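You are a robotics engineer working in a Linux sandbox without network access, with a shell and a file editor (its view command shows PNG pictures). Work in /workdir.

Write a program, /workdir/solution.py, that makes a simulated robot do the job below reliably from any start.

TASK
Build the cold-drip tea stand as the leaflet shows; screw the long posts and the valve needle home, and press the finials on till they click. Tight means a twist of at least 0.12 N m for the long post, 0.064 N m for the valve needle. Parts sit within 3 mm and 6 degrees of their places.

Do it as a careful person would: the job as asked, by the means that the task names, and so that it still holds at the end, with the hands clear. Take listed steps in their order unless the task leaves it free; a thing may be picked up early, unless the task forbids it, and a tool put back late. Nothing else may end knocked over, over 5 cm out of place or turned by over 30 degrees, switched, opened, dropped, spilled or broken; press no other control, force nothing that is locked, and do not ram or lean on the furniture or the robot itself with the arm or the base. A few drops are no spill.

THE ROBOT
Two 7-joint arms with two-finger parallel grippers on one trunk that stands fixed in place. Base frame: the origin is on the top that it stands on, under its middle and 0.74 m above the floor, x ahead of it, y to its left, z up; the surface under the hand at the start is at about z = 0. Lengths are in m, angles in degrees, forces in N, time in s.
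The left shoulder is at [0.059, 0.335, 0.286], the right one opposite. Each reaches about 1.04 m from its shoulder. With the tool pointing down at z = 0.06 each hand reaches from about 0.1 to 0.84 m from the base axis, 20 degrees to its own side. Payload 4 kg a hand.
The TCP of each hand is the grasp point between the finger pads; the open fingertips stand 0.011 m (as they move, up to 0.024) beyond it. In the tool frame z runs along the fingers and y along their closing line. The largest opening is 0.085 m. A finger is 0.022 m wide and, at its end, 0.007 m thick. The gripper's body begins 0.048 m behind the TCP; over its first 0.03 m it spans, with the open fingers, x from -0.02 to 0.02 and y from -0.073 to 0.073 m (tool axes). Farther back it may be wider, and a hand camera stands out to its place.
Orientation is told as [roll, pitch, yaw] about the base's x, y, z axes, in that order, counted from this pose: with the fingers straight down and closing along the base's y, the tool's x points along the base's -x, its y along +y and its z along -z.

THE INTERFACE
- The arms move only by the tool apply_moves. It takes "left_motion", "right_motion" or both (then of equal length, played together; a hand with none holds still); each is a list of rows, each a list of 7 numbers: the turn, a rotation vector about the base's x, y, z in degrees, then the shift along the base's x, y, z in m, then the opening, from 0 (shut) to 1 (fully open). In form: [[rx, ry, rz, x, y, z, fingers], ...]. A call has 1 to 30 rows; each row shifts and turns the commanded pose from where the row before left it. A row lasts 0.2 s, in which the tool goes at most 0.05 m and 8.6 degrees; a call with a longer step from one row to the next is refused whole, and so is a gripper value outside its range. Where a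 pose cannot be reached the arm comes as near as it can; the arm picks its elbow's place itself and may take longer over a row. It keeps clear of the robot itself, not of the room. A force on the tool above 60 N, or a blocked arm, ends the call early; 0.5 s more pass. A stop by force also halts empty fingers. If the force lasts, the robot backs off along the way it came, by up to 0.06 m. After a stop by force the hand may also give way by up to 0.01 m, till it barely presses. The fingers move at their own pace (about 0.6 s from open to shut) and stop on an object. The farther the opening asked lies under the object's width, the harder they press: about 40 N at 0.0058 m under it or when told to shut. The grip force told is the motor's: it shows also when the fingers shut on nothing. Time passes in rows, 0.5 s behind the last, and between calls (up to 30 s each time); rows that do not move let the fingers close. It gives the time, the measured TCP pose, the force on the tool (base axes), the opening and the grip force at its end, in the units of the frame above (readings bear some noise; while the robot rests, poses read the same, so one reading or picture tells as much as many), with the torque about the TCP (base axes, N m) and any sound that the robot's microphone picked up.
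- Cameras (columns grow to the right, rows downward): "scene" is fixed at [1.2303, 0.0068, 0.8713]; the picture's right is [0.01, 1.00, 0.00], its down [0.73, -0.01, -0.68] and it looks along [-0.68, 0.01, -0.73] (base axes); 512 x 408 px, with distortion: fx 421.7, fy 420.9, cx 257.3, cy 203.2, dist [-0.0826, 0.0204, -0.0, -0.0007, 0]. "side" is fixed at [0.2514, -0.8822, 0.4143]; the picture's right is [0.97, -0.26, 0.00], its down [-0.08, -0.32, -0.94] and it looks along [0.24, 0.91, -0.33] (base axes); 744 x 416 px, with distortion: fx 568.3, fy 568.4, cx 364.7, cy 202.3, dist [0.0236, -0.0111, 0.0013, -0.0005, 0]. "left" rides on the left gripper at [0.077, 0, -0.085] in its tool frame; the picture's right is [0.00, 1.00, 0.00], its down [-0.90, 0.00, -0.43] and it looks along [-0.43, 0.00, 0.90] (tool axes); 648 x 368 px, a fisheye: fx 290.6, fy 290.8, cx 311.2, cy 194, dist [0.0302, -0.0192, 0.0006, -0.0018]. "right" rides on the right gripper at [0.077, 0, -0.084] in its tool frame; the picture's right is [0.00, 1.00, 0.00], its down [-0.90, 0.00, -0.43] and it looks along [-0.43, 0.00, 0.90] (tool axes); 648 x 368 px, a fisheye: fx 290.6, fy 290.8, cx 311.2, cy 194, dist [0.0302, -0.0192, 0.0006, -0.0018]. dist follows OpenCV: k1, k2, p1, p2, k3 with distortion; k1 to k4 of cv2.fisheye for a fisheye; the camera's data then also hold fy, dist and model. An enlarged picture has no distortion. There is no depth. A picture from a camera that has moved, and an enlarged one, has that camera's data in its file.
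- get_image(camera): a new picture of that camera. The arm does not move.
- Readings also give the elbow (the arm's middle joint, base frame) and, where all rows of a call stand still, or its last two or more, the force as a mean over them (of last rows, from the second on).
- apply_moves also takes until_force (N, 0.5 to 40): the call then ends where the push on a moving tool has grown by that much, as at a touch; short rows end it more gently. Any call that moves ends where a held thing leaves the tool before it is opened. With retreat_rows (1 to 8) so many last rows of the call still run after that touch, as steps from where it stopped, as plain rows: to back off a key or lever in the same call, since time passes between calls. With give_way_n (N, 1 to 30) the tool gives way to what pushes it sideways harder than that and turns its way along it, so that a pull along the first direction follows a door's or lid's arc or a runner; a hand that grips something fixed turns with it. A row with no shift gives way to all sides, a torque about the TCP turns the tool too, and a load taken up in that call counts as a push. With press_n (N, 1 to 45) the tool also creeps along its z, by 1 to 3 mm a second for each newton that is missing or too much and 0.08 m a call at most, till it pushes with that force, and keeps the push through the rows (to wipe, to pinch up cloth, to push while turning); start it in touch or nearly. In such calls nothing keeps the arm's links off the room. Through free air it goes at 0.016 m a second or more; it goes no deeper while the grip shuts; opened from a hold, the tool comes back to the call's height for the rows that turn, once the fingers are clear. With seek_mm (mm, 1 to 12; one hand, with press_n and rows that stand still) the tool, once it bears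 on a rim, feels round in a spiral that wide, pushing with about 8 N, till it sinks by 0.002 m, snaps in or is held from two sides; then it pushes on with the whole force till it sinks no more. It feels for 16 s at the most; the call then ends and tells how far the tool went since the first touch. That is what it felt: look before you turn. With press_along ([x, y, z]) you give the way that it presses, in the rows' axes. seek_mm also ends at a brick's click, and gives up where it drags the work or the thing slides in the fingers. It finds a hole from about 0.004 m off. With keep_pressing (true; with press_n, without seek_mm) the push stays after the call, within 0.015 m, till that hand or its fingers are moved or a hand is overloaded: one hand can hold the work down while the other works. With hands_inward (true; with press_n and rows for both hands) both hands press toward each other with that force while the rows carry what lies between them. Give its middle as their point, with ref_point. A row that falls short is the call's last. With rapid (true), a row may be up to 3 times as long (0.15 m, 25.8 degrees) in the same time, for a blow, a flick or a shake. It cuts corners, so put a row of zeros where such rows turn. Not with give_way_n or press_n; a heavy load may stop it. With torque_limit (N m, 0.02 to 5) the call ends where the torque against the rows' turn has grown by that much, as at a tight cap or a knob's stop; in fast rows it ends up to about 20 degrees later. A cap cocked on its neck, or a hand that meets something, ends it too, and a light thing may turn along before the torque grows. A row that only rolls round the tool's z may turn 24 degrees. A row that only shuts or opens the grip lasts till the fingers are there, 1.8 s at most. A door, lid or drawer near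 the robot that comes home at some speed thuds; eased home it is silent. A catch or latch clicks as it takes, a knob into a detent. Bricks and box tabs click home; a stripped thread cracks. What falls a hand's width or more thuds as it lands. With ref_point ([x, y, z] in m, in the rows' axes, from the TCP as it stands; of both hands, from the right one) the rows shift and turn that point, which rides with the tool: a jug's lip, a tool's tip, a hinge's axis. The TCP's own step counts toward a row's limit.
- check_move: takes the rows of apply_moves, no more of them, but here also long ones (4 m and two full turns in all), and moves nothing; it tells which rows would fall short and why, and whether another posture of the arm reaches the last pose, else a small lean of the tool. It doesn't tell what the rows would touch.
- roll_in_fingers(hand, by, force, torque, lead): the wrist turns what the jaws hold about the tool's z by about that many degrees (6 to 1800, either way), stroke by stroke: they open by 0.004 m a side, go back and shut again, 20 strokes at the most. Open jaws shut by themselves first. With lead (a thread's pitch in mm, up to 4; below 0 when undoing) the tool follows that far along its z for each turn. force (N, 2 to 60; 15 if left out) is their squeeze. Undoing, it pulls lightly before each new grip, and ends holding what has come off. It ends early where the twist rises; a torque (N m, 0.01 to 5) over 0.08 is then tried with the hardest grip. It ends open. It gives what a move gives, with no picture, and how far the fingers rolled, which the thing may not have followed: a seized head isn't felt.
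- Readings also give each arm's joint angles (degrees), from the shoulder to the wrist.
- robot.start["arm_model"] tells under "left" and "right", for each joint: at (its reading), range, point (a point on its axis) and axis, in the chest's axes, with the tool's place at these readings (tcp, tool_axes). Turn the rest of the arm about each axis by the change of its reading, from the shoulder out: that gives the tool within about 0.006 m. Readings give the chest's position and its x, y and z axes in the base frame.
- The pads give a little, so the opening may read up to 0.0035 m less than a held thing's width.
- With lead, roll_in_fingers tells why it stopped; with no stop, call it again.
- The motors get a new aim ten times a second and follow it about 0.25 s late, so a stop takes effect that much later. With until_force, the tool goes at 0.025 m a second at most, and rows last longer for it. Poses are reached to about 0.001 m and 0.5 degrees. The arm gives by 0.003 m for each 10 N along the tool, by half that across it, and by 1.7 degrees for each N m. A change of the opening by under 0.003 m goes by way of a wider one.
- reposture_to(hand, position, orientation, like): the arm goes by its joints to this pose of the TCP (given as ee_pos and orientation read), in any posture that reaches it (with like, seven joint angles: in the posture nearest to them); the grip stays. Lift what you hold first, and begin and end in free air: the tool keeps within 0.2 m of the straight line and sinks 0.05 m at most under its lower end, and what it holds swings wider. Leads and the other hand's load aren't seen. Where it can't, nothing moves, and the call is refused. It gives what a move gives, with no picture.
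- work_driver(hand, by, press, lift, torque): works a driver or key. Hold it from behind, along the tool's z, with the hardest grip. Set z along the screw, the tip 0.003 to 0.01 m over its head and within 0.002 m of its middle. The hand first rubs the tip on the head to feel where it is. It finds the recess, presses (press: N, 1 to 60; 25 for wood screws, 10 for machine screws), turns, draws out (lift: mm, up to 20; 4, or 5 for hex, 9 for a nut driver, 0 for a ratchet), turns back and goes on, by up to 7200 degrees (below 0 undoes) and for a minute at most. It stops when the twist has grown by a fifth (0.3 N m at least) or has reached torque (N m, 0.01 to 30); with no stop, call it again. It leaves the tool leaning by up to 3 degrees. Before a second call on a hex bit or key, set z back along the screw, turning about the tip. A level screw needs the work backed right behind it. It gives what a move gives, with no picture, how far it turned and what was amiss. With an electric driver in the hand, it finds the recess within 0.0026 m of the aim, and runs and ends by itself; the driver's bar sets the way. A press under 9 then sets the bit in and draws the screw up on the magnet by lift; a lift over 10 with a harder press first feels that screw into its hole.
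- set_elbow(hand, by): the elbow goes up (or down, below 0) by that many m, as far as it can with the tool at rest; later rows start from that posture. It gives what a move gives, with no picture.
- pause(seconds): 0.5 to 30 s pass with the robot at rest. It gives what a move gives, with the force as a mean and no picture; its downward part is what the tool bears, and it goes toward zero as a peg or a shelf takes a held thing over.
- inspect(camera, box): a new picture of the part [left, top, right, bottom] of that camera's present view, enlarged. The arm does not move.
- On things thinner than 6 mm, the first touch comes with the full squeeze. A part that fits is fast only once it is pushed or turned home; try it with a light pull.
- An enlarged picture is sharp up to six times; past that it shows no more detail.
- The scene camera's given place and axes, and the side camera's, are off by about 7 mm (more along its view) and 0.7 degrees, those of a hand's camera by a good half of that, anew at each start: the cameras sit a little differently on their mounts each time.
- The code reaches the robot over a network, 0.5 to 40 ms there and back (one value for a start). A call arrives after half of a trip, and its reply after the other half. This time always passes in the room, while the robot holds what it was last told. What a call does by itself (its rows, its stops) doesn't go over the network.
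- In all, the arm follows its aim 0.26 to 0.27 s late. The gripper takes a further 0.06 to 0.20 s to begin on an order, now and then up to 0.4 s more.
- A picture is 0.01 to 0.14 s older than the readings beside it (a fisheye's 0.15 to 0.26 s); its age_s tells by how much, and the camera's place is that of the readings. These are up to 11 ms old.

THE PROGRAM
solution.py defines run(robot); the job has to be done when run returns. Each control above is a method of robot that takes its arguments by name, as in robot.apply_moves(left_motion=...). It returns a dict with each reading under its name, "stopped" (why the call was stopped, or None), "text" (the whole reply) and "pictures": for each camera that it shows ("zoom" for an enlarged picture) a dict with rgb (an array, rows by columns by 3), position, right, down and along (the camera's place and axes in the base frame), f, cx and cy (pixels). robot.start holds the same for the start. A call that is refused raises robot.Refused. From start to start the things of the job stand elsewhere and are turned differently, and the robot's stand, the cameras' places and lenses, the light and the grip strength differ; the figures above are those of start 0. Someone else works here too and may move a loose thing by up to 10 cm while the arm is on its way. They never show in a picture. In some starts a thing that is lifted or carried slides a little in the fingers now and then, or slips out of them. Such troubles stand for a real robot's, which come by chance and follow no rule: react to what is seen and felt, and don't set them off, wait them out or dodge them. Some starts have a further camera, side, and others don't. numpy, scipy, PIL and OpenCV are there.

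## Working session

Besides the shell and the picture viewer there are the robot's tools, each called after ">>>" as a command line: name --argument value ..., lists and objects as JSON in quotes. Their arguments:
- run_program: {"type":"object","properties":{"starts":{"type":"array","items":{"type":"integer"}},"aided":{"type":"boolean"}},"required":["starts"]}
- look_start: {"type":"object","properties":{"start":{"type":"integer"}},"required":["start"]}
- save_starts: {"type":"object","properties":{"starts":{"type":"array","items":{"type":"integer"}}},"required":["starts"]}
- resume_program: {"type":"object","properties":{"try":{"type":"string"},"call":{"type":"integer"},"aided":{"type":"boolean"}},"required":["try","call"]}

Start 0 reads:
clock: 0.0
left_ee_pos: [0.4178, 0.192, 0.332]
left_orientation: [0.0, 0.0, 0.0]
left_force: [0.4, 0.2, -0.3]
left_torque: [0.01, -0.02, 0.01]
left_grip_width: 0.085
left_gripper_force: 0.0
left_joint angles: [-7.6, 13.2, -36.2, 89.5, 7.9, 79.8, 150.7]
left_elbow: [0.1516, 0.3488, 0.6966]
right_ee_pos: [0.4288, -0.1668, 0.2896]
right_orientation: [0.0, 0.0, 0.0]
right_force: [-0.2, 0.2, -0.9]
right_torque: [-0.01, 0.03, 0.02]
right_grip_width: 0.0853
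right_gripper_force: 0.0
right_joint angles: [-3.9, 17.9, -37.0, 92.4, 11.1, 73.5, 145.0]
right_elbow: [0.1848, -0.345, 0.6857]
chest position: [-0.0001, 0.0001, 0.2857]
chest axes: [[1.0, 0.0, 0.0], [0.0, 1.0, 0.0], [0.0, 0.0, 1.0]]
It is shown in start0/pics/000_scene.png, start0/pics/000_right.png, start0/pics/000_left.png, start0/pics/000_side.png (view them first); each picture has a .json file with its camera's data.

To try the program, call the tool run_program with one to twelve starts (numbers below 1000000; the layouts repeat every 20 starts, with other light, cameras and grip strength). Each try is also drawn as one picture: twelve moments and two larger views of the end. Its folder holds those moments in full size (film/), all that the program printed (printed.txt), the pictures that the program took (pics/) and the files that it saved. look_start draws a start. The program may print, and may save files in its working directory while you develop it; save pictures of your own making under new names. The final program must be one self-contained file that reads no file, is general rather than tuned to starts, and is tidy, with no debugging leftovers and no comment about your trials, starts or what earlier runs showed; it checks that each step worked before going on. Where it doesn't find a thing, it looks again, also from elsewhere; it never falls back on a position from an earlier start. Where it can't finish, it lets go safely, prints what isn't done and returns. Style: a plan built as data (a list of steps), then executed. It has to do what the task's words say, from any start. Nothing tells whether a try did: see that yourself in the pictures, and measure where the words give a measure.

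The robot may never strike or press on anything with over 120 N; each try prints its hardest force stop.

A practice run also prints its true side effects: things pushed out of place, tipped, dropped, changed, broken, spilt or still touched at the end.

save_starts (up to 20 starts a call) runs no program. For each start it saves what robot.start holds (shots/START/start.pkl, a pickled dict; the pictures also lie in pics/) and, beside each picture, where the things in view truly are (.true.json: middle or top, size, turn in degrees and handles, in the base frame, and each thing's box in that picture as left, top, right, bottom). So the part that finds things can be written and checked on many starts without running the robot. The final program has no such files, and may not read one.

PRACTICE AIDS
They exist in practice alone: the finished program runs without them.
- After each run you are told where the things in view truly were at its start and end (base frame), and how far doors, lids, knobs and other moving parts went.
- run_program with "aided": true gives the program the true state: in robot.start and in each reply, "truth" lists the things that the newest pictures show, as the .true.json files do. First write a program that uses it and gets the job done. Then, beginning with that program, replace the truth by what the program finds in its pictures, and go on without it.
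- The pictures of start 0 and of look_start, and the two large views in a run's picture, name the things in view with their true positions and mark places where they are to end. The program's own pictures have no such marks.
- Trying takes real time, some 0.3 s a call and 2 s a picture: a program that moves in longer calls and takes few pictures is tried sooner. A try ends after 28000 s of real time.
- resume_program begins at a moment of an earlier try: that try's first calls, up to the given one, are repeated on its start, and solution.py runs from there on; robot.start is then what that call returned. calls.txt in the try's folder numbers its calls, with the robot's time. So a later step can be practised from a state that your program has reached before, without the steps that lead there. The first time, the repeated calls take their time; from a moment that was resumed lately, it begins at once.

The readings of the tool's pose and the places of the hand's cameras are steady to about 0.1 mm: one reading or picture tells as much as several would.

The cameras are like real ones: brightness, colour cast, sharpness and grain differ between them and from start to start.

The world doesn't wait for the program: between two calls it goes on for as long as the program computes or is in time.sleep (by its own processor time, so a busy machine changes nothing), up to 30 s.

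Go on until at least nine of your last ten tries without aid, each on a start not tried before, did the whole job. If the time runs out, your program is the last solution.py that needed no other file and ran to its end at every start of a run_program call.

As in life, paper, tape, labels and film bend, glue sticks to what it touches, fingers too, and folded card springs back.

```bash
cd /workdir; ls -laR . | head -50; cat start0/pics/*.json; nproc; free -g; python3 -c "import cv2, scipy, numpy; print(cv2.__version__, scipy.__version__, numpy.__version__)"; python3 --version; pip list 2>/dev/null
```

```text
.:
total 16
drwxr-xr-x  4 agent agent 4096 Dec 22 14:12 .
drwxr-xr-x 22 root  root  4096 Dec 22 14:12 ..
drwxr-xr-x  2 agent agent 4096 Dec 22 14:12 pics
drwxr-xr-x  3 agent agent 4096 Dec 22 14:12 start0

./pics:
total 8
drwxr-xr-x 2 agent agent 4096 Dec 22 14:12 .
drwxr-xr-x 4 agent agent 4096 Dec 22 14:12 ..

./start0:
total 12
drwxr-xr-x 3 agent agent 4096 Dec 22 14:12 .
drwxr-xr-x 4 agent agent 4096 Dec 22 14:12 ..
drwxr-xr-x 2 agent agent 4096 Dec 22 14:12 pics

./start0/pics:
total 1488
drwxr-xr-x 2 agent agent   4096 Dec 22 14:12 .
drwxr-xr-x 3 agent agent   4096 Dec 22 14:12 ..
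-rw-r--r-- 1 agent agent    270 Jan  1  1970 000_left.json
-rw-r--r-- 1 agent agent 365765 Jan  1  1970 000_left.png
-rw-r--r-- 1 agent agent    275 Jan  1  1970 000_right.json
-rw-r--r-- 1 agent agent 332877 Jan  1  1970 000_right.png
-rw-r--r-- 1 agent agent    271 Jan  1  1970 000_scene.json
-rw-r--r-- 1 agent agent 333002 Jan  1  1970 000_scene.png
-rw-r--r-- 1 agent agent    278 Jan  1  1970 000_side.json
-rw-r--r-- 1 agent agent 455890 Jan  1  1970 000_side.png
{"position": [0.341, 0.1909, 0.4174], "right": [0.0009, 1.0, 0.0007], "down": [0.9034, -0.0011, 0.4288], "along": [0.4288, 0.0003, -0.9034], "f": 290.6, "cx": 311.2, "cy": 194.0, "fy": 290.8, "dist": [0.0302, -0.0192, 0.0006, -0.0018], "model": "fisheye", "age_s": 0.24}{"position": [0.3511, -0.1672, 0.3746], "right": [0.0006, 1.0, -0.0003], "down": [0.9034, -0.0004, 0.4288], "along": [0.4288, -0.0006, -0.9034], "f": 290.6, "cx": 311.2, "cy": 194.0, "fy": 290.8, "dist": [0.0302, -0.0192, 0.0006, -0.0018], "model": "fisheye", "age_s": 0.191}{"position": [1.2303, 0.0068, 0.8713], "right": [0.0078, 1.0, 0.0], "down": [0.7286, -0.0057, -0.6849], "along": [-0.6849, 0.0054, -0.7286], "f": 421.7, "cx": 257.3, "cy": 203.2, "fy": 420.9, "dist": [-0.0826, 0.0204, -0.0, -0.0007, 0], "model": "radial", "age_s": 0.107}{"position": [0.2514, -0.8822, 0.4143], "right": [0.9663, -0.2576, 0.0], "down": [-0.0849, -0.3184, -0.9442], "along": [0.2432, 0.9123, -0.3295], "f": 568.3, "cx": 364.7, "cy": 202.3, "fy": 568.4, "dist": [0.0236, -0.0111, 0.0013, -0.0005, 0], "model": "radial", "age_s": 0.092}2
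               total        used        free      shared  buff/cache   available
Mem:               3           0           3           0           0           3
Swap:              0           0           0
4.12.0 1.16.1 2.3.5
Python 3.13.15
```

View /workdir/start0/pics/000_scene.png

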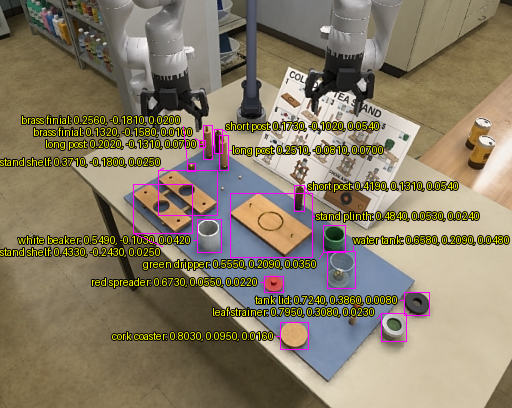

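View /workdir/start0/pics/000_right.png

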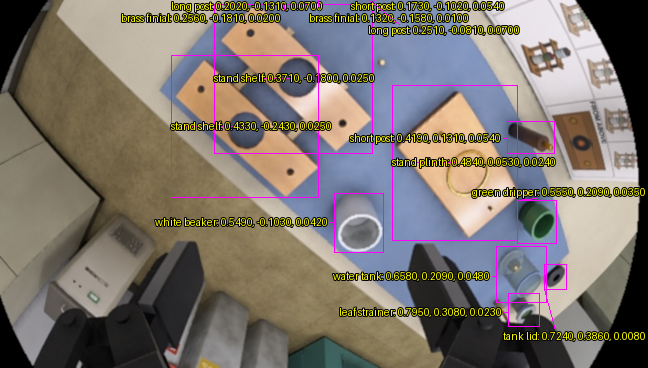

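View /workdir/start0/pics/000_left.png

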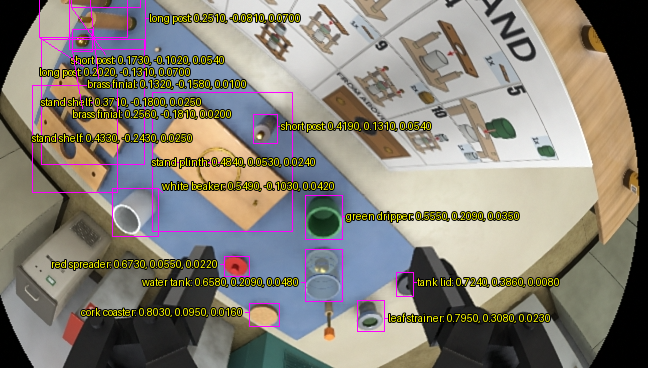

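View /workdir/start0/pics/000_side.png

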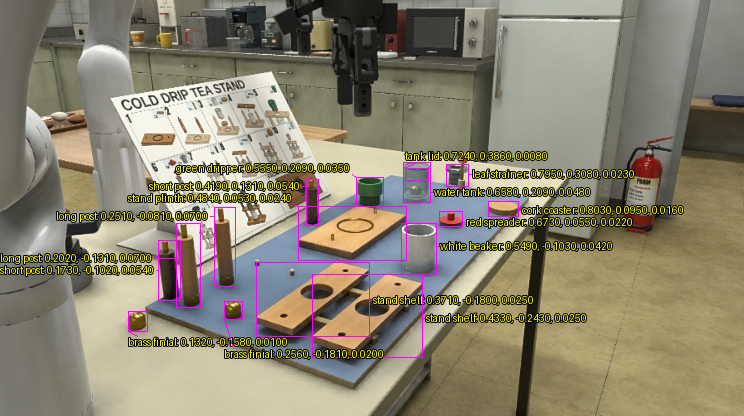

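>>> save_starts --starts '[0,1,2,3,4,5,6,7,8,9,10,11,12,13,14,15,16,17,18,19]'

```text
shots/0: start.pkl, pics/000_scene.true.json, pics/000_right.true.json, pics/000_left.true.json, pics/000_side.true.json
shots/1: start.pkl, pics/000_scene.true.json, pics/000_right.true.json, pics/000_left.true.json, pics/000_side.true.json
shots/2: start.pkl, pics/000_scene.true.json, pics/000_right.true.json, pics/000_left.true.json, pics/000_side.true.json
shots/3: start.pkl, pics/000_scene.true.json, pics/000_right.true.json, pics/000_left.true.json, pics/000_side.true.json
shots/4: start.pkl, pics/000_scene.true.json, pics/000_right.true.json, pics/000_left.true.json, pics/000_side.true.json
shots/5: start.pkl, pics/000_scene.true.json, pics/000_right.true.json, pics/000_left.true.json, pics/000_side.true.json
shots/6: start.pkl, pics/000_scene.true.json, pics/000_right.true.json, pics/000_left.true.json, pics/000_side.true.json
shots/7: start.pkl, pics/000_scene.true.json, pics/000_right.true.json, pics/000_left.true.json, pics/000_side.true.json
shots/8: start.pkl, pics/000_scene.true.json, pics/000_right.true.json, pics/000_left.true.json, pics/000_side.true.json
shots/9: start.pkl, pics/000_scene.true.json, pics/000_right.true.json, pics/000_left.true.json, pics/000_side.true.json
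shots/10: start.pkl, pics/000_scene.true.json, pics/000_right.true.json, pics/000_left.true.json, pics/000_side.true.json
shots/11: start.pkl, pics/000_scene.true.json, pics/000_right.true.json, pics/000_left.true.json, pics/000_side.true.json
shots/12: start.pkl, pics/000_scene.true.json, pics/000_right.true.json, pics/000_left.true.json, pics/000_side.true.json
shots/13: start.pkl, pics/000_scene.true.json, pics/000_right.true.json, pics/000_left.true.json, pics/000_side.true.json
shots/14: start.pkl, pics/000_scene.true.json, pics/000_right.true.json, pics/000_left.true.json, pics/000_side.true.json
shots/15: start.pkl, pics/000_scene.true.json, pics/000_right.true.json, pics/000_left.true.json, pics/000_side.true.json
shots/16: start.pkl, pics/000_scene.true.json, pics/000_right.true.json, pics/000_left.true.json, pics/000_side.true.json
shots/17: start.pkl, pics/000_scene.true.json, pics/000_right.true.json, pics/000_left.true.json, pics/000_side.true.json
shots/18: start.pkl, pics/000_scene.true.json, pics/000_right.true.json, pics/000_left.true.json, pics/000_side.true.json
shots/19: start.pkl, pics/000_scene.true.json, pics/000_right.true.json, pics/000_left.true.json, pics/000_side.true.json
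```

```bash
cd /workdir; ls shots/0 shots/0/pics; cat shots/0/pics/000_scene.true.json; echo; python3 -c "
import pickle
s=pickle.load(open('shots/0/start.pkl','rb'))
for k,v in s.items():
    if k=='pictures':
        for c,p in v.items(): print(c,{a:(b.shape if a=='rgb' else b) for a,b in p.items()})
    else: print(k,repr(v))
"
```

```text
shots/0:
pics
start.pkl

shots/0/pics:
000_left.json
000_left.png
000_left.true.json
000_right.json
000_right.png
000_right.true.json
000_scene.json
000_scene.png
000_scene.true.json
000_side.json
000_side.png
000_side.true.json
{"time_s": 0.0, "things": [{"name": "stand plinth", "centre": [0.484, 0.053, 0.024], "size": [0.2, 0.11, 0.027], "yaw": 45.0, "tilt": 0, "foot_top_z": [0.01, 0.037], "box": [230, 193, 312, 257]}, {"name": "cork coaster", "centre": [0.803, 0.095, 0.016], "size": [0.058, 0.058, 0.012], "yaw": 104.0, "tilt": 0, "foot_top_z": [0.01, 0.022], "box": [280, 322, 308, 349]}, {"name": "white beaker", "centre": [0.549, -0.103, 0.042], "size": [0.054, 0.054, 0.064], "yaw": 164.0, "tilt": 0, "foot_top_z": [0.01, 0.074], "box": [197, 219, 221, 252]}, {"name": "stand shelf", "centre": [0.371, -0.18, 0.025], "size": [0.19, 0.058, 0.01], "yaw": 45.0, "tilt": 0, "foot_top_z": [0.02, 0.03], "box": [158, 170, 217, 215]}, {"name": "short post", "centre": [0.173, -0.102, 0.054], "size": [0.022, 0.022, 0.087], "yaw": 109.0, "tilt": 0, "foot_top_z": [0.01, 0.097], "box": [214, 129, 222, 153]}, {"name": "stand shelf", "centre": [0.433, -0.243, 0.025], "size": [0.19, 0.058, 0.01], "yaw": 45.0, "tilt": 0, "foot_top_z": [0.02, 0.03], "box": [133, 184, 192, 233]}, {"name": "short post", "centre": [0.419, 0.131, 0.054], "size": [0.022, 0.022, 0.087], "yaw": 158.0, "tilt": 0, "foot_top_z": [0.01, 0.097], "box": [294, 185, 304, 211]}, {"name":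 "green dripper", "centre": [0.555, 0.209, 0.035], "size": [0.054, 0.054, 0.05], "yaw": 45.0, "tilt": 0, "foot_top_z": [0.01, 0.06], "box": [323, 225, 345, 252]}, {"name": "leaf strainer", "centre": [0.795, 0.308, 0.023], "size": [0.052, 0.052, 0.045], "yaw": 106.0, "tilt": 0, "foot_top_z": [0.0, 0.045], "box": [381, 313, 406, 341]}, {"name": "red spreader", "centre": [0.673, 0.055, 0.022], "size": [0.044, 0.044, 0.023], "yaw": -132.0, "tilt": 0, "foot_top_z": [0.01, 0.033], "box": [264, 276, 283, 292]}, {"name": "water tank", "centre": [0.658, 0.209, 0.048], "size": [0.056, 0.056, 0.075], "yaw": -144.0, "tilt": 0, "foot_top_z": [0.01, 0.085], "box": [327, 251, 355, 288]}, {"name": "tank lid", "centre": [0.724, 0.386, 0.008], "size": [0.056, 0.056, 0.016], "yaw": 56.0, "tilt": 0, "foot_top_z": [0.0, 0.017], "box": [404, 292, 429, 315]}, {"name": "long post", "centre": [0.202, -0.131, 0.07], "size": [0.022, 0.022, 0.12], "yaw": 45.0, "tilt": 0, "foot_top_z": [0.01, 0.13], "box": [203, 125, 212, 159]}, {"name": "brass finial", "centre": [0.132, -0.158, 0.01], "size": [0.022, 0.022, 0.02], "yaw": 173.0, "tilt": 0, "foot_top_z": [0.0, 0.02], "box": [199, 140, 205, 147]}, {"name": "long post", "centre": [0.251, -0.081, 0.07], "size": [0.022, 0.022, 0.12], "yaw": 45.0, "tilt": 0, "foot_top_z": [0.01, 0.13], "box": [219, 135, 228, 170]}, {"name": "brass finial", "centre": [0.256, -0.181, 0.02], "size": [0.022, 0.022, 0.02], "yaw": -144.0, "tilt": 0, "foot_top_z": [0.01, 0.03], "box": [187, 163, 195, 171]}]}
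stopped None
text 'clock: 0.0\nleft_ee_pos: [0.4178, 0.192, 0.332]\nleft_orientation: [0.0, 0.0, 0.0]\nleft_force: [0.4, 0.2, -0.3]\nleft_torque: [0.01, -0.02, 0.01]\nleft_grip_width: 0.085\nleft_gripper_force: 0.0\nleft_joint angles: [-7.6, 13.2, -36.2, 89.5, 7.9, 79.8, 150.7]\nleft_elbow: [0.1516, 0.3488, 0.6966]\nright_ee_pos: [0.4288, -0.1668, 0.2896]\nright_orientation: [0.0, 0.0, 0.0]\nright_force: [-0.2, 0.2, -0.9]\nright_torque: [-0.01, 0.03, 0.02]\nright_grip_width: 0.0853\nright_gripper_force: 0.0\nright_joint angles: [-3.9, 17.9, -37.0, 92.4, 11.1, 73.5, 145.0]\nright_elbow: [0.1848, -0.345, 0.6857]\nchest position: [-0.0001, 0.0001, 0.2857]\nchest axes: [[1.0, 0.0, 0.0], [0.0, 1.0, 0.0], [0.0, 0.0, 1.0]]'
clock 0.0
left_ee_pos [0.4178, 0.192, 0.332]
left_orientation [0.0, 0.0, 0.0]
left_force [0.4, 0.2, -0.3]
left_torque [0.01, -0.02, 0.01]
left_grip_width 0.085
left_gripper_force 0.0
left_joint angles [-7.6, 13.2, -36.2, 89.5, 7.9, 79.8, 150.7]
left_elbow [0.1516, 0.3488, 0.6966]
right_ee_pos [0.4288, -0.1668, 0.2896]
right_orientation [0.0, 0.0, 0.0]
right_force [-0.2, 0.2, -0.9]
right_torque [-0.01, 0.03, 0.02]
right_grip_width 0.0853
right_gripper_force 0.0
right_joint angles [-3.9, 17.9, -37.0, 92.4, 11.1, 73.5, 145.0]
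right_elbow [0.1848, -0.345, 0.6857]
chest position [-0.0001, 0.0001, 0.2857]
chest axes [[1.0, 0.0, 0.0], [0.0, 1.0, 0.0], [0.0, 0.0, 1.0]]
scene {'position': array([1.2303, 0.0068, 0.8713]), 'right': array([0.0078, 1.    , 0.    ]), 'down': array([ 0.7286, -0.0057, -0.6849]), 'along': array([-0.6849,  0.0054, -0.7286]), 'f': 421.7, 'cx': 257.3, 'cy': 203.2, 'fy': 420.9, 'dist': array([-0.0826,  0.0204, -0.    , -0.0007,  0.    ]), 'model': 'radial', 'age_s': 0.107, 'rgb': (408, 512, 3)}
right {'position': array([ 0.3511, -0.1672,  0.3746]), 'right': array([ 6.e-04,  1.e+00, -3.e-04]), 'down': array([ 9.034e-01, -4.000e-04,  4.288e-01]), 'along': array([ 4.288e-01, -6.000e-04, -9.034e-01]), 'f': 290.6, 'cx': 311.2, 'cy': 194.0, 'fy': 290.8, 'dist': array([ 0.0302, -0.0192,  0.0006, -0.0018]), 'model': 'fisheye', 'age_s': 0.191, 'rgb': (368, 648, 3)}
left {'position': array([0.341 , 0.1909, 0.4174]), 'right': array([9.e-04, 1.e+00, 7.e-04]), 'down': array([ 0.9034, -0.0011,  0.4288]), 'along': array([ 4.288e-01,  3.000e-04, -9.034e-01]), 'f': 290.6, 'cx': 311.2, 'cy': 194.0, 'fy': 290.8, 'dist': array([ 0.0302, -0.0192,  0.0006, -0.0018]), 'model': 'fisheye', 'age_s': 0.24, 'rgb': (368, 648, 3)}
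side {'position': array([ 0.2514, -0.8822,  0.4143]), 'right': array([ 0.9663, -0.2576,  0.    ]), 'down': array([-0.0849, -0.3184, -0.9442]), 'along': array([ 0.2432,  0.9123, -0.3295]), 'f': 568.3, 'cx': 364.7, 'cy': 202.3, 'fy': 568.4, 'dist': array([ 0.0236, -0.0111,  0.0013, -0.0005,  0.    ]), 'model': 'radial', 'age_s': 0.092, 'rgb': (416, 744, 3)}
arm_model {'left': {'at': [-7.59, 13.23, -36.16, 89.53, 7.92, 79.84, 150.75], 'range': [[-175.0, 175.0], [-126.0, 126.0], [-175.0, 175.0], [2.0, 145.0], [-175.0, 175.0], [-117.0, 117.0], [-175.0, 175.0]], 'point': [[0.06, 0.33, -0.1283], [0.0593, 0.3353, 0.0], [0.1062, 0.348, 0.2048], [0.151, 0.3488, 0.4105], [0.327, 0.243, 0.3745], [0.4179, 0.1919, 0.3558], [0.4178, 0.1918, 0.1883]], 'axis': [[0.0, 0.0, -1.0], [-0.1321, 0.9912, 0.0], [0.2269, 0.0302, 0.9735], [0.4628, 0.8761, -0.1351], [0.8588, -0.4808, -0.1768], [0.4886, 0.8725, 0.0005], [-0.0001, 0.0006, -1.0]], 'slides': [False, False, False, False, False, False, False], 'tcp': [0.4178, 0.1919, 0.0463], 'tool_axes': [[-1.0, 0.0, 0.0001], [0.0, 1.0, 0.0006], [-0.0001, 0.0006, -1.0]]}, 'right': {'at': [-3.9, 17.91, -37.02, 92.36, 11.14, 73.46, 145.03], 'range': [[-175.0, 175.0], [-126.0, 126.0], [-175.0, 175.0], [2.0, 145.0], [-175.0, 175.0], [-117.0, 117.0], [-175.0, 175.0]], 'point': [[0.06, -0.33, -0.1283], [0.0596, -0.3354, 0.0], [0.1238, -0.3461, 0.2002], [0.185, -0.3452, 0.4016], [0.3455, -0.2253, 0.3434], [0.4286, -0.167, 0.3133], [0.4285, -0.1668, 0.1458]], 'axis': [[0.0, 0.0, 1.0], [0.0679, 0.9977, 0.0], [-0.3069, 0.0209, -0.9515], [-0.5173, 0.8355, 0.1852], [-0.7855, -0.5495, 0.2846], [-0.5732, 0.8194, 0.0001], [0.0, -0.0001, 1.0]], 'slides': [False, False, False, False, False, False, False], 'tcp': [0.4285, -0.1668, 0.0038], 'tool_axes': [[-1.0, 0.0, 0.0],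 [0.0, 1.0, 0.0001], [0.0, 0.0001, -1.0]]}}
```

```bash
cd /workdir; python3 -c "
import pickle,numpy as np,cv2
ims=[]
for i in range(20):
    s=pickle.load(open(f'shots/{i}/start.pkl','rb'))
    p=s['pictures']
    print(i,{c:p[c]['rgb'].shape[:2] for c in p}, p['scene']['position'], p['scene']['f'], s['left_ee_pos'], s['right_ee_pos'], s['chest position'])
    im=cv2.resize(p['scene']['rgb'],(512,408))[:,:,::-1].copy()
    cv2.putText(im,str(i),(5,25),0,0.9,(0,255,255),2)
    ims.append(im)
for k in range(0,20,6):
    g=ims[k:k+6]
    while len(g)<6: g.append(np.zeros_like(ims[0]))
    cv2.imwrite(f'pics/m{k}.png',np.vstack([np.hstack(g[:3]),np.hstack(g[3:])]))
"
```

```text
0 {'scene': (408, 512), 'right': (368, 648), 'left': (368, 648), 'side': (416, 744)} [1.2303 0.0068 0.8713] 421.7 [0.4178, 0.192, 0.332] [0.4288, -0.1668, 0.2896] [-0.0001, 0.0001, 0.2857]
1 {'scene': (408, 512), 'right': (368, 648), 'left': (368, 648), 'side': (416, 744)} [1.1405 0.118  0.8577] 353.5 [0.4753, 0.2632, 0.2519] [0.4371, -0.1434, 0.3117] [0.0001, 0.0001, 0.2858]
2 {'scene': (408, 512), 'right': (368, 648), 'left': (368, 648), 'side': (416, 744)} [1.217  0.0499 0.7724] 387.2 [0.3995, 0.2279, 0.3] [0.4423, -0.1257, 0.2962] [0.0, -0.0001, 0.2859]
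3 {'scene': (408, 512), 'right': (368, 648), 'left': (368, 648), 'side': (416, 744)} [1.5039 0.3885 0.961 ] 501.3 [0.4432, 0.1219, 0.2567] [0.4884, -0.2385, 0.3165] [-0.0, -0.0001, 0.2859]
4 {'scene': (408, 512), 'right': (368, 648), 'left': (368, 648), 'side': (416, 744)} [ 0.5716 -0.7476  0.7657] 462.6 [0.4365, 0.1443, 0.2646] [0.4126, -0.2034, 0.344] [0.0001, -0.0, 0.2858]
5 {'scene': (408, 512), 'right': (368, 648), 'left': (368, 648), 'side': (416, 744)} [1.2066 0.1564 0.7901] 385.6 [0.4929, 0.2295, 0.2582] [0.4924, -0.2303, 0.2852] [0.0002, -0.0001, 0.2859]
6 {'scene': (408, 512), 'right': (368, 648), 'left': (368, 648), 'side': (416, 744)} [1.3115 0.0517 1.2236] 470.1 [0.4939, 0.227, 0.2961] [0.5283, -0.2361, 0.2711] [-0.0001, 0.0001, 0.2857]
7 {'scene': (408, 512), 'right': (368, 648), 'left': (368, 648), 'side': (416, 744)} [ 1.1891 -0.0084  0.9364] 411.1 [0.4385, 0.1395, 0.2805] [0.4855, -0.2441, 0.319] [-0.0001, 0.0001, 0.2858]
8 {'scene': (408, 512), 'right': (368, 648), 'left': (368, 648), 'side': (416, 744)} [0.9967 0.5482 0.8194] 431.6 [0.4436, 0.1213, 0.2848] [0.4173, -0.1929, 0.3602] [-0.0, 0.0002, 0.2856]
9 {'scene': (408, 512), 'right': (368, 648), 'left': (368, 648), 'side': (416, 744)} [1.5002 0.144  1.0064] 501.3 [0.4915, 0.232, 0.2567] [0.4209, -0.1849, 0.2787] [0.0002, 0.0001, 0.2858]
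10 {'scene': (408, 512), 'right': (368, 648), 'left': (368, 648), 'side': (416, 744)} [1.2865 0.2484 0.6897] 429.0 [0.385, 0.2522, 0.3481] [0.366, -0.0872, 0.3358] [0.0, -0.0, 0.2858]
11 {'scene': (408, 512), 'right': (368, 648), 'left': (368, 648), 'side': (416, 744)} [1.4595 0.3909 1.0747] 501.3 [0.4475, 0.1053, 0.2816] [0.4674, -0.2774, 0.3437] [-0.0001, -0.0001, 0.286]
12 {'scene': (408, 512), 'right': (368, 648), 'left': (368, 648), 'side': (416, 744)} [1.147  0.7104 1.0565] 501.3 [0.4539, 0.0733, 0.3602] [0.449, -0.3065, 0.3161] [-0.0, 0.0001, 0.2857]
13 {'scene': (408, 512), 'right': (368, 648), 'left': (368, 648), 'side': (416, 744)} [1.5011 0.4061 0.9267] 501.3 [0.3648, 0.091, 0.3348] [0.4803, -0.2544, 0.2911] [0.0002, 0.0001, 0.2858]
14 {'scene': (408, 512), 'right': (368, 648), 'left': (368, 648), 'side': (416, 744)} [1.1036 0.2197 0.8639] 337.3 [0.4976, 0.2186, 0.2873] [0.4888, -0.2374, 0.3141] [0.0001, 0.0001, 0.2858]
15 {'scene': (408, 512), 'right': (368, 648), 'left': (368, 648), 'side': (416, 744)} [ 1.0371 -0.895   0.8824] 501.3 [0.4284, 0.1672, 0.3309] [0.4606, -0.2889, 0.2633] [-0.0001, -0.0002, 0.2859]
16 {'scene': (408, 512), 'right': (368, 648), 'left': (368, 648), 'side': (416, 744)} [1.2255 0.3546 0.7106] 387.3 [0.4295, 0.1647, 0.3266] [0.4864, -0.2427, 0.2867] [0.0001, -0.0002, 0.2859]
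17 {'scene': (408, 512), 'right': (368, 648), 'left': (368, 648), 'side': (416, 744)} [1.3277 0.102  0.607 ] 404.5 [0.4377, 0.1413, 0.2802] [0.4789, -0.2564, 0.3231] [-0.0001, 0.0001, 0.2858]
18 {'scene': (408, 512), 'right': (368, 648), 'left': (368, 648), 'side': (416, 744)} [ 1.062  -0.0187  0.8972] 378.5 [0.4256, 0.1738, 0.2584] [0.4014, -0.2246, 0.3601] [0.0001, -0.0, 0.286]
19 {'scene': (408, 512), 'right': (368, 648), 'left': (368, 648), 'side': (416, 744)} [1.5159 0.0898 1.0064] 501.3 [0.4471, 0.1067, 0.2874] [0.489, -0.3139, 0.3323] [0.0002, 0.0, 0.2858]
```

View /workdir/pics/m0.png

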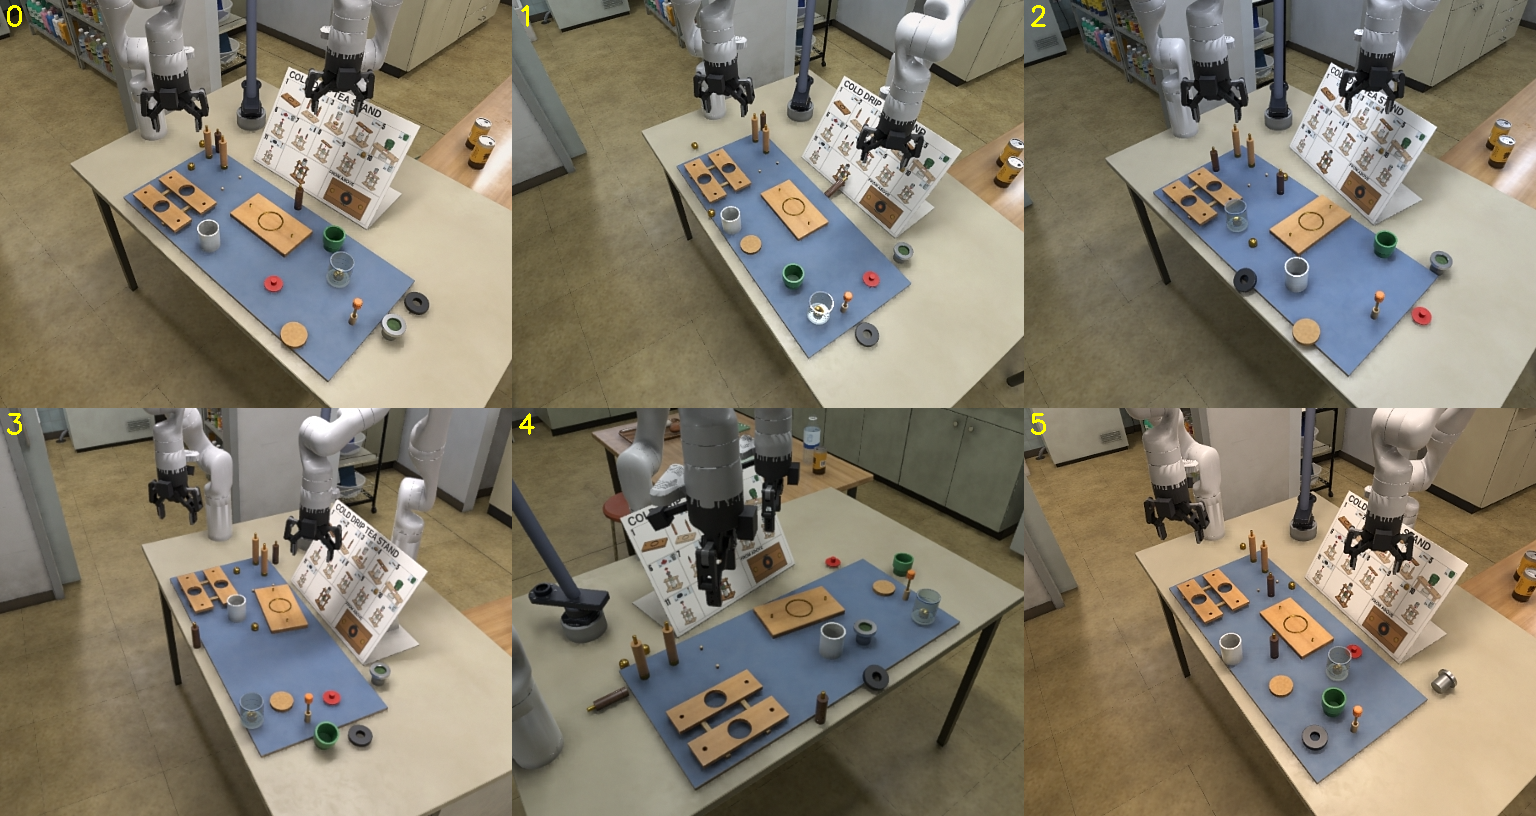

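View /workdir/pics/m6.png

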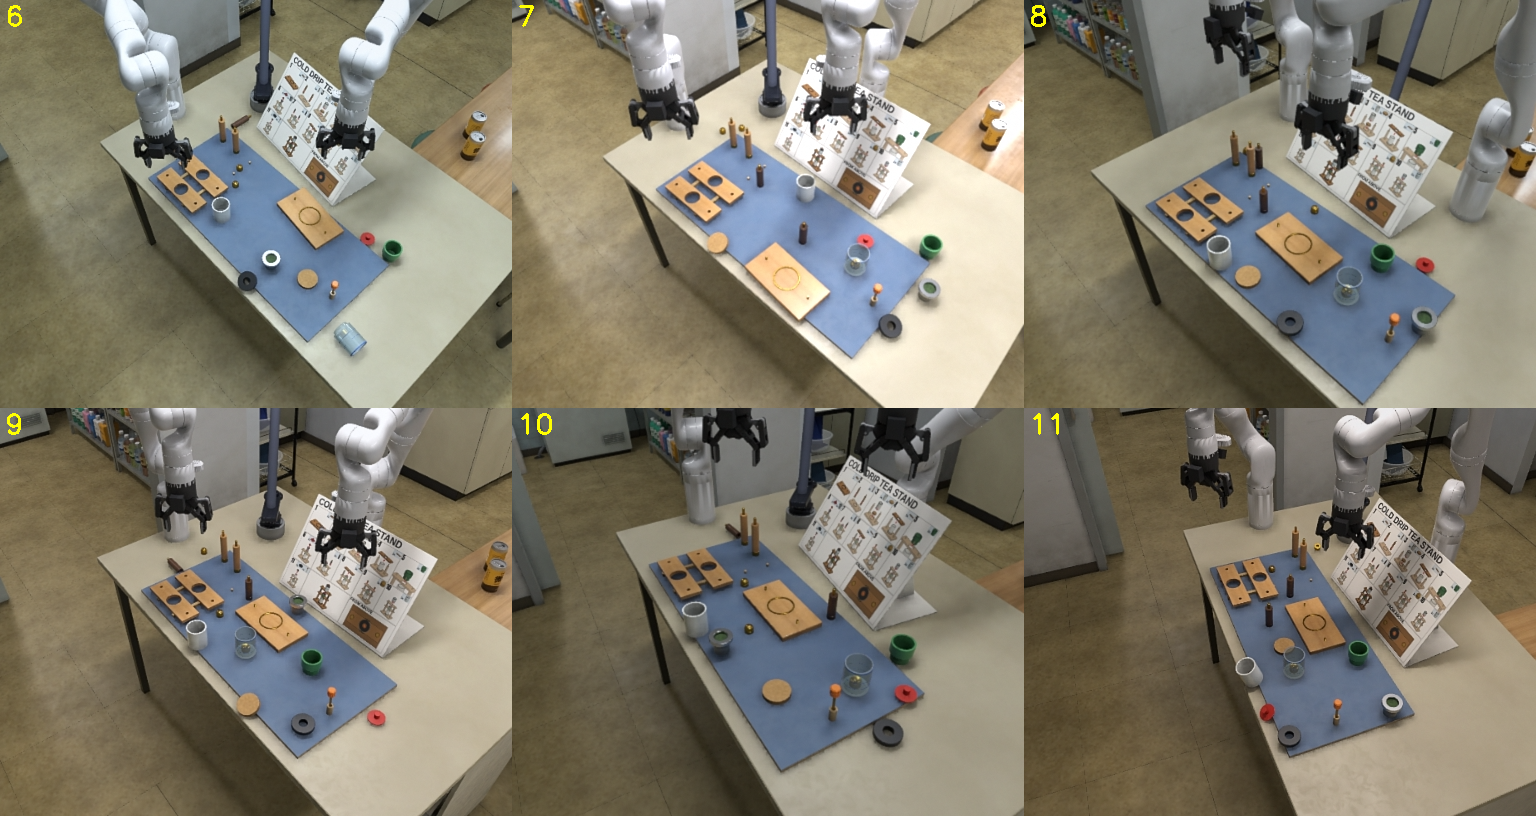

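View /workdir/pics/m12.png

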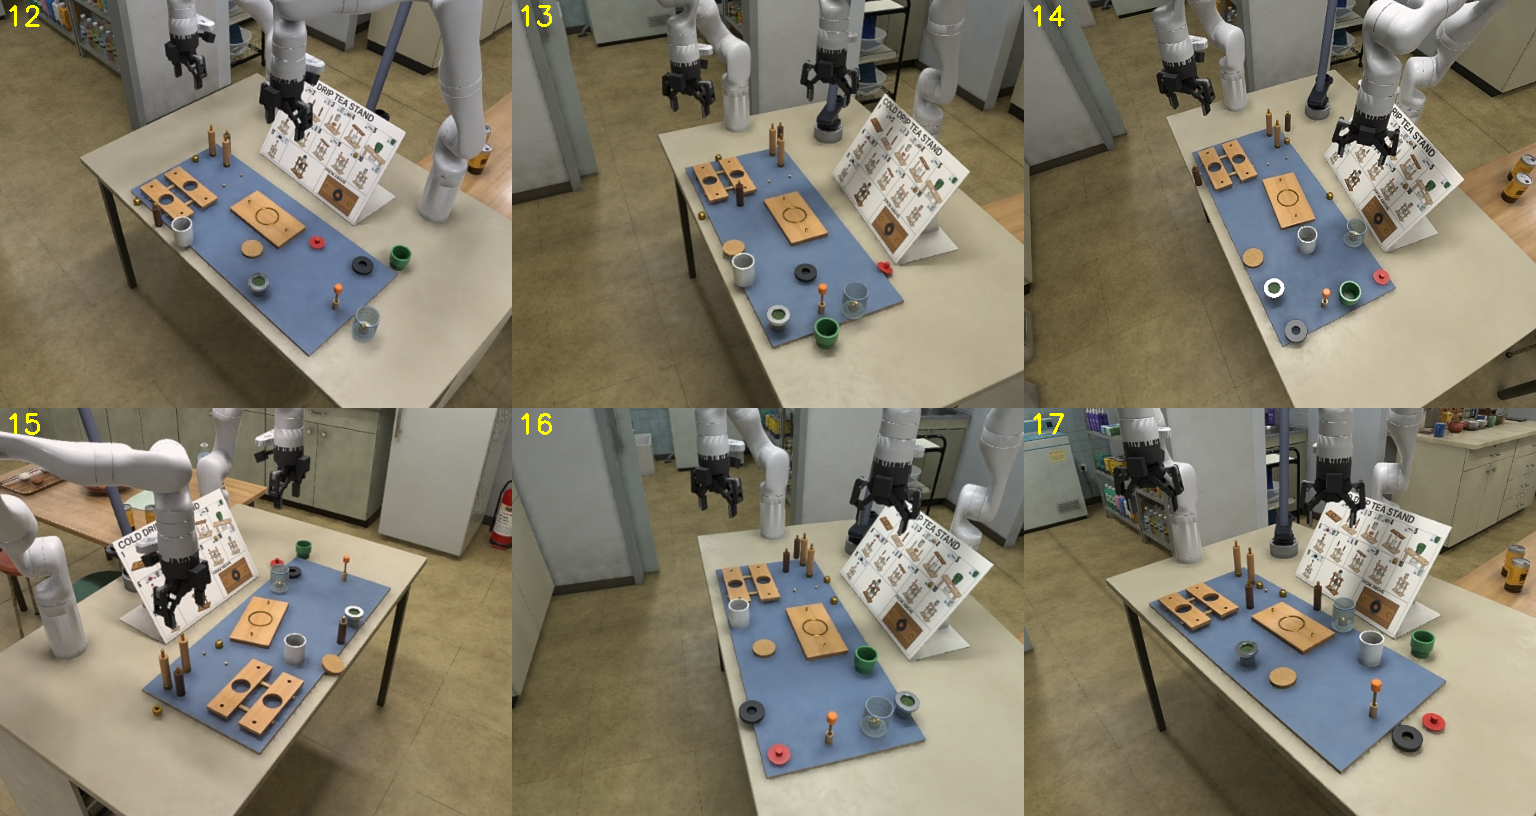

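```bash
cd /workdir; cat > tt.py <<'E'
import json,glob,collections
def truth(i):
    out={}
    for f in glob.glob(f'shots/{i}/pics/*.true.json'):
        for t in json.load(open(f))['things']:
            out[(t['name'],tuple(t['centre']))]=t
    return list(out.values())
if __name__=='__main__':
    by=collections.defaultdict(list)
    for i in range(20):
        for t in truth(i): by[t['name']].append((i,t))
    for n,l in by.items():
        print(n,len(l),l[0][1]['size'], set(k for i,t in l for k in t))
        print('  '+'; '.join(f"{i}:{t['centre'][0]:.3f},{t['centre'][1]:.3f},{t['centre'][2]:.3f}"+(f" y{t['yaw']:.0f}" if n in('stand plinth','stand shelf') else '')+(f" T{t['tilt']}" if t['tilt'] else '') for i,t in l))
E
python3 tt.py
```

```text
stand plinth 20 [0.2, 0.11, 0.027] {'tilt', 'centre', 'box', 'foot_top_z', 'name', 'yaw', 'size'}
  0:0.484,0.053,0.024 y45; 1:0.484,0.053,0.024 y45; 2:0.514,0.103,0.024 y134; 3:0.403,0.027,0.024 y36; 4:0.505,0.127,0.024 y-144; 5:0.486,0.051,0.024 y46; 6:0.513,0.166,0.024 y-143; 7:0.702,0.019,0.024 y41; 8:0.489,0.104,0.024 y-95; 9:0.484,0.053,0.024 y45; 10:0.484,0.053,0.024 y45; 11:0.484,0.053,0.024 y45; 12:0.455,0.030,0.024 y90; 13:0.484,0.053,0.024 y45; 14:0.477,0.032,0.024 y-143; 15:0.435,0.029,0.024 y-75; 16:0.494,0.061,0.024 y45; 17:0.484,0.053,0.024 y45; 18:0.464,0.051,0.024 y-133; 19:0.484,0.053,0.024 y45
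cork coaster 20 [0.058, 0.058, 0.012] {'tilt', 'centre', 'box', 'foot_top_z', 'name', 'yaw', 'size'}
  0:0.803,0.095,0.016; 1:0.634,-0.042,0.016; 2:0.825,0.085,0.016; 3:0.742,0.151,0.016; 4:0.716,0.256,0.016; 5:0.687,0.049,0.016; 6:0.721,0.158,0.016; 7:0.585,-0.161,0.016 T21; 8:0.636,0.087,0.016; 9:0.775,0.030,0.016 T21; 10:0.740,0.110,0.016; 11:0.598,0.008,0.016; 12:0.562,0.084,0.016; 13:0.663,-0.050,0.016; 14:0.704,0.006,0.016; 15:0.682,-0.016,0.014 T18; 16:0.625,-0.018,0.016; 17:0.678,0.045,0.016; 18:0.741,0.034,0.016; 19:0.846,0.141,0.016
white beaker 20 [0.054, 0.054, 0.064] {'tilt', 'centre', 'box', 'foot_top_z', 'name', 'yaw', 'size'}
  0:0.549,-0.103,0.042; 1:0.583,-0.110,0.042; 2:0.698,0.063,0.042; 3:0.480,-0.080,0.042; 4:0.590,0.008,0.042; 5:0.617,-0.093,0.042; 6:0.516,-0.105,0.042; 7:0.420,0.086,0.042; 8:0.649,0.005,0.042; 9:0.582,-0.138,0.042; 10:0.605,-0.118,0.042; 11:0.736,-0.029,0.038 T18; 12:0.674,-0.071,0.042; 13:0.745,0.018,0.042; 14:0.615,0.133,0.042; 15:0.588,-0.047,0.042; 16:0.568,-0.131,0.042; 17:0.599,0.237,0.042; 18:0.547,0.195,0.042; 19:0.567,-0.140,0.042
stand shelf 40 [0.19, 0.058, 0.01] {'tilt', 'centre', 'box', 'foot_top_z', 'name', 'yaw', 'size'}
  0:0.371,-0.180,0.025 y45; 0:0.433,-0.243,0.025 y45; 1:0.371,-0.180,0.025 y45; 1:0.433,-0.243,0.025 y45; 2:0.385,-0.174,0.025 y45; 2:0.447,-0.236,0.025 y45; 3:0.371,-0.180,0.025 y45; 3:0.433,-0.243,0.025 y45; 4:0.371,-0.180,0.025 y45; 4:0.433,-0.243,0.025 y45; 5:0.377,-0.184,0.025 y46; 5:0.440,-0.245,0.025 y46; 6:0.371,-0.180,0.025 y45; 6:0.433,-0.243,0.025 y45; 7:0.371,-0.180,0.025 y45; 7:0.433,-0.243,0.025 y45; 8:0.540,-0.165,0.025 y90; 8:0.628,-0.165,0.025 y90; 9:0.371,-0.180,0.025 y45; 9:0.433,-0.243,0.025 y45; 10:0.371,-0.180,0.025 y45; 10:0.433,-0.243,0.025 y45; 11:0.371,-0.180,0.025 y45; 11:0.433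,-0.243,0.025 y45; 12:0.540,-0.215,0.025 y90; 12:0.628,-0.215,0.025 y90; 13:0.371,-0.180,0.025 y45; 13:0.433,-0.243,0.025 y45; 14:0.371,-0.180,0.025 y45; 14:0.433,-0.243,0.025 y45; 15:0.540,-0.215,0.025 y90; 15:0.628,-0.215,0.025 y90; 16:0.380,-0.171,0.025 y45; 16:0.442,-0.234,0.025 y45; 17:0.371,-0.180,0.025 y45; 17:0.433,-0.243,0.025 y45; 18:0.381,-0.179,0.025 y46; 18:0.444,-0.240,0.025 y46; 19:0.371,-0.180,0.025 y45; 19:0.433,-0.243,0.025 y45
short post 40 [0.022, 0.022, 0.087] {'tilt', 'centre', 'box', 'foot_top_z', 'name', 'yaw', 'size'}
  0:0.173,-0.102,0.054; 0:0.419,0.131,0.054; 1:0.124,-0.120,0.044; 1:0.379,0.172,0.030 T61; 2:0.287,-0.184,0.054; 2:0.387,0.018,0.054; 3:0.158,-0.076,0.044; 3:0.626,-0.139,0.044; 4:0.149,-0.207,0.011 T90; 4:0.581,-0.178,0.044; 5:0.593,0.014,0.054; 5:0.363,-0.044,0.054; 6:0.247,-0.311,0.011 T90; 6:0.105,-0.072,0.011 T90; 7:0.583,0.068,0.054; 7:0.375,-0.045,0.054; 8:0.345,-0.191,0.054; 8:0.460,-0.048,0.054; 9:0.244,-0.292,0.011 T90; 9:0.378,-0.025,0.054; 10:0.129,-0.197,0.011 T90; 10:0.477,0.177,0.054; 11:0.392,-0.065,0.054; 11:0.533,-0.069,0.054; 12:0.338,-0.281,0.054; 12:0.689,-0.171,0.044; 13:0.115,-0.138,0.044; 13:0.483,-0.117,0.054; 14:0.141,-0.079,0.044; 14:0.496,-0.274,0.044; 15:0.425,-0.299,0.054; 15:0.659,0.078,0.054; 16:0.163,-0.170,0.044; 16:0.275,-0.150,0.054; 17:0.387,0.118,0.054; 17:0.388,-0.067,0.054; 18:0.208,0.003,0.011 T90; 18:0.157,-0.175,0.044; 19:0.268,-0.129,0.054; 19:0.122,-0.062,0.011 T90
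green dripper 20 [0.054, 0.054, 0.05] {'tilt', 'centre', 'box', 'foot_top_z', 'name', 'yaw', 'size'}
  0:0.555,0.209,0.035; 1:0.719,0.090,0.035; 2:0.600,0.281,0.035; 3:0.815,0.281,0.029 T15; 4:0.769,0.358,0.025; 5:0.724,0.177,0.035; 6:0.626,0.405,0.025; 7:0.624,0.402,0.025; 8:0.391,0.278,0.035; 9:0.639,0.175,0.035; 10:0.565,0.346,0.025; 11:0.555,0.209,0.035; 12:0.302,0.376,0.025; 13:0.837,0.259,0.025; 14:0.733,0.280,0.035; 15:0.348,0.427,0.025; 16:0.551,0.222,0.035; 17:0.556,0.364,0.025; 18:0.831,0.197,0.035; 19:0.647,0.192,0.035
leaf strainer 20 [0.052, 0.052, 0.045] {'tilt', 'centre', 'box', 'foot_top_z', 'name', 'yaw', 'size'}
  0:0.795,0.308,0.023; 1:0.585,0.370,0.023; 2:0.648,0.410,0.023; 3:0.577,0.358,0.023; 4:0.663,0.053,0.033; 5:0.612,0.436,0.022 T76; 6:0.680,0.053,0.033; 7:0.750,0.365,0.023; 8:0.466,0.437,0.033; 9:0.419,0.124,0.033; 10:0.653,-0.038,0.033; 11:0.684,0.339,0.033; 12:0.640,0.193,0.033; 13:0.847,0.150,0.033; 14:0.783,0.096,0.033; 15:0.652,0.166,0.033; 16:0.634,0.344,0.033; 17:0.625,-0.040,0.033; 18:0.617,0.400,0.023; 19:0.748,0.388,0.022 T76
red spreader 20 [0.044, 0.044, 0.023] {'tilt', 'centre', 'box', 'foot_top_z', 'name', 'yaw', 'size'}
  0:0.673,0.055,0.022; 1:0.674,0.291,0.022; 2:0.778,0.342,0.012; 3:0.687,0.262,0.022; 4:0.576,0.370,0.012; 5:0.547,0.215,0.022; 6:0.573,0.343,0.012; 7:0.592,0.237,0.022; 8:0.309,0.353,0.012; 9:0.769,0.341,0.012; 10:0.680,0.360,0.022; 11:0.815,0.057,0.017 T34; 12:0.416,0.186,0.022; 13:0.574,0.334,0.016 T25; 14:0.647,0.354,0.022; 15:0.302,0.333,0.012; 16:0.862,0.163,0.022; 17:0.779,0.344,0.012; 18:0.724,0.340,0.022; 19:0.447,0.161,0.022
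water tank 20 [0.056, 0.056, 0.075] {'tilt', 'centre', 'box', 'foot_top_z', 'name', 'yaw', 'size'}
  0:0.658,0.209,0.048; 1:0.794,0.166,0.048; 2:0.523,-0.091,0.048; 3:0.820,0.105,0.048; 4:0.807,0.151,0.048; 5:0.621,0.178,0.048; 6:0.892,0.266,0.027 T90; 7:0.669,0.197,0.048; 8:0.515,0.276,0.048; 9:0.602,-0.002,0.048; 10:0.687,0.258,0.048; 11:0.668,0.068,0.048; 12:0.534,0.444,0.038; 13:0.742,0.294,0.048; 14:0.554,0.256,0.048; 15:0.391,0.200,0.048; 16:0.705,0.301,0.048; 17:0.475,0.182,0.048; 18:0.601,0.283,0.048; 19:0.639,0.015,0.048
tank lid 20 [0.056, 0.056, 0.016] {'tilt', 'centre', 'box', 'foot_top_z', 'name', 'yaw', 'size'}
  0:0.724,0.386,0.008; 1:0.821,0.288,0.008; 2:0.699,-0.054,0.017 T27; 3:0.769,0.354,0.008; 4:0.689,-0.064,0.016 T22; 5:0.808,0.147,0.018; 6:0.737,-0.011,0.017 T27; 7:0.831,0.258,0.014 T14; 8:0.654,0.239,0.018; 9:0.819,0.165,0.018; 10:0.777,0.332,0.008; 11:0.858,0.139,0.018; 12:0.389,0.322,0.018; 13:0.676,0.154,0.018; 14:0.859,0.179,0.018; 15:0.383,0.294,0.018; 16:0.807,0.064,0.018; 17:0.824,0.284,0.008; 18:0.614,0.009,0.018; 19:0.839,0.295,0.008
long post 40 [0.022, 0.022, 0.12] {'tilt', 'centre', 'box', 'foot_top_z', 'name', 'yaw', 'size'}
  0:0.202,-0.131,0.070; 0:0.251,-0.081,0.070; 1:0.202,-0.131,0.070; 1:0.251,-0.081,0.070; 2:0.215,-0.125,0.070; 2:0.264,-0.076,0.070; 3:0.202,-0.131,0.070; 3:0.251,-0.081,0.070; 4:0.202,-0.131,0.070; 4:0.251,-0.081,0.070; 5:0.206,-0.138,0.070; 5:0.255,-0.087,0.070; 6:0.202,-0.131,0.070; 6:0.251,-0.081,0.070; 7:0.202,-0.131,0.070; 7:0.251,-0.081,0.070; 8:0.385,-0.250,0.070; 8:0.385,-0.180,0.070; 9:0.202,-0.131,0.070; 9:0.251,-0.081,0.070; 10:0.202,-0.131,0.070; 10:0.251,-0.081,0.070; 11:0.202,-0.131,0.070; 11:0.251,-0.081,0.070; 12:0.385,-0.300,0.070; 12:0.385,-0.230,0.070; 13:0.202,-0.131,0.070; 13:0.251,-0.081,0.070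; 14:0.202,-0.131,0.070; 14:0.251,-0.081,0.070; 15:0.385,-0.300,0.070; 15:0.385,-0.230,0.070; 16:0.210,-0.121,0.070; 16:0.260,-0.072,0.070; 17:0.202,-0.131,0.070; 17:0.251,-0.081,0.070; 18:0.210,-0.133,0.070; 18:0.258,-0.082,0.070; 19:0.202,-0.131,0.070; 19:0.251,-0.081,0.070
brass finial 40 [0.022, 0.022, 0.02] {'tilt', 'centre', 'box', 'foot_top_z', 'name', 'yaw', 'size'}
  0:0.132,-0.158,0.010; 0:0.256,-0.181,0.020; 1:0.272,-0.334,0.011 T94; 1:0.552,-0.182,0.020; 2:0.325,0.029,0.020; 2:0.585,-0.046,0.020; 3:0.272,-0.170,0.020; 3:0.511,-0.011,0.020; 4:0.171,-0.051,0.010; 4:0.142,-0.103,0.010; 5:0.128,-0.196,0.010; 5:0.318,0.012,0.020; 6:0.328,-0.064,0.020; 6:0.397,-0.072,0.020; 7:0.121,-0.173,0.010; 7:0.109,-0.109,0.010; 8:0.367,0.048,0.020; 8:0.321,-0.276,0.014 T30; 9:0.153,-0.211,0.010; 9:0.465,-0.098,0.020; 10:0.405,-0.066,0.020; 10:0.578,0.001,0.020; 11:0.125,-0.079,0.010 T158; 11:0.307,-0.168,0.020; 12:0.687,-0.285,0.010; 12:0.444,-0.315,0.020; 13:0.298,-0.283,0.020; 13:0.569,-0.197,0.010; 14:0.221,-0.056,0.020; 14:0.420,0.154,0.020; 15:0.398,-0.113,0.020; 15:0.416,-0.372,0.010 T180; 16:0.258,-0.010,0.020; 16:0.348,0.053,0.020; 17:0.320,0.019,0.020; 17:0.275,-0.054,0.020; 18:0.171,-0.107,0.020; 18:0.328,-0.004,0.020; 19:0.342,0.057,0.020; 19:0.170,-0.215,0.010 T158
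```

```bash
cd /workdir; cat > solution.py <<'E'
import numpy as np, cv2
def run(robot):
    print({k:v for k,v in robot.start.items() if k=='truth'})
    print(dir(robot))
    r=robot.apply_moves(left_motion=[[0,0,0,0.03,0.01,0.02,1]]*6)
    print(r['text']); print(r.keys(), r['pictures'].keys())
    r=robot.inspect(camera='side',box=[100,60,360,260])
    print(r['text']); print({k:(v if k!='rgb' else v.shape) for k,v in r['pictures']['zoom'].items()})
    r=robot.inspect(camera='scene',box=[250,60,430,230])
    r=robot.inspect(camera='scene',box=[250,60,340,145])
    r=robot.inspect(camera='scene',box=[335,100,425,185])
    r=robot.inspect(camera='scene',box=[250,120,340,205])
    r=robot.inspect(camera='scene',box=[315,145,405,230])
E
```

```text
(no output)
```

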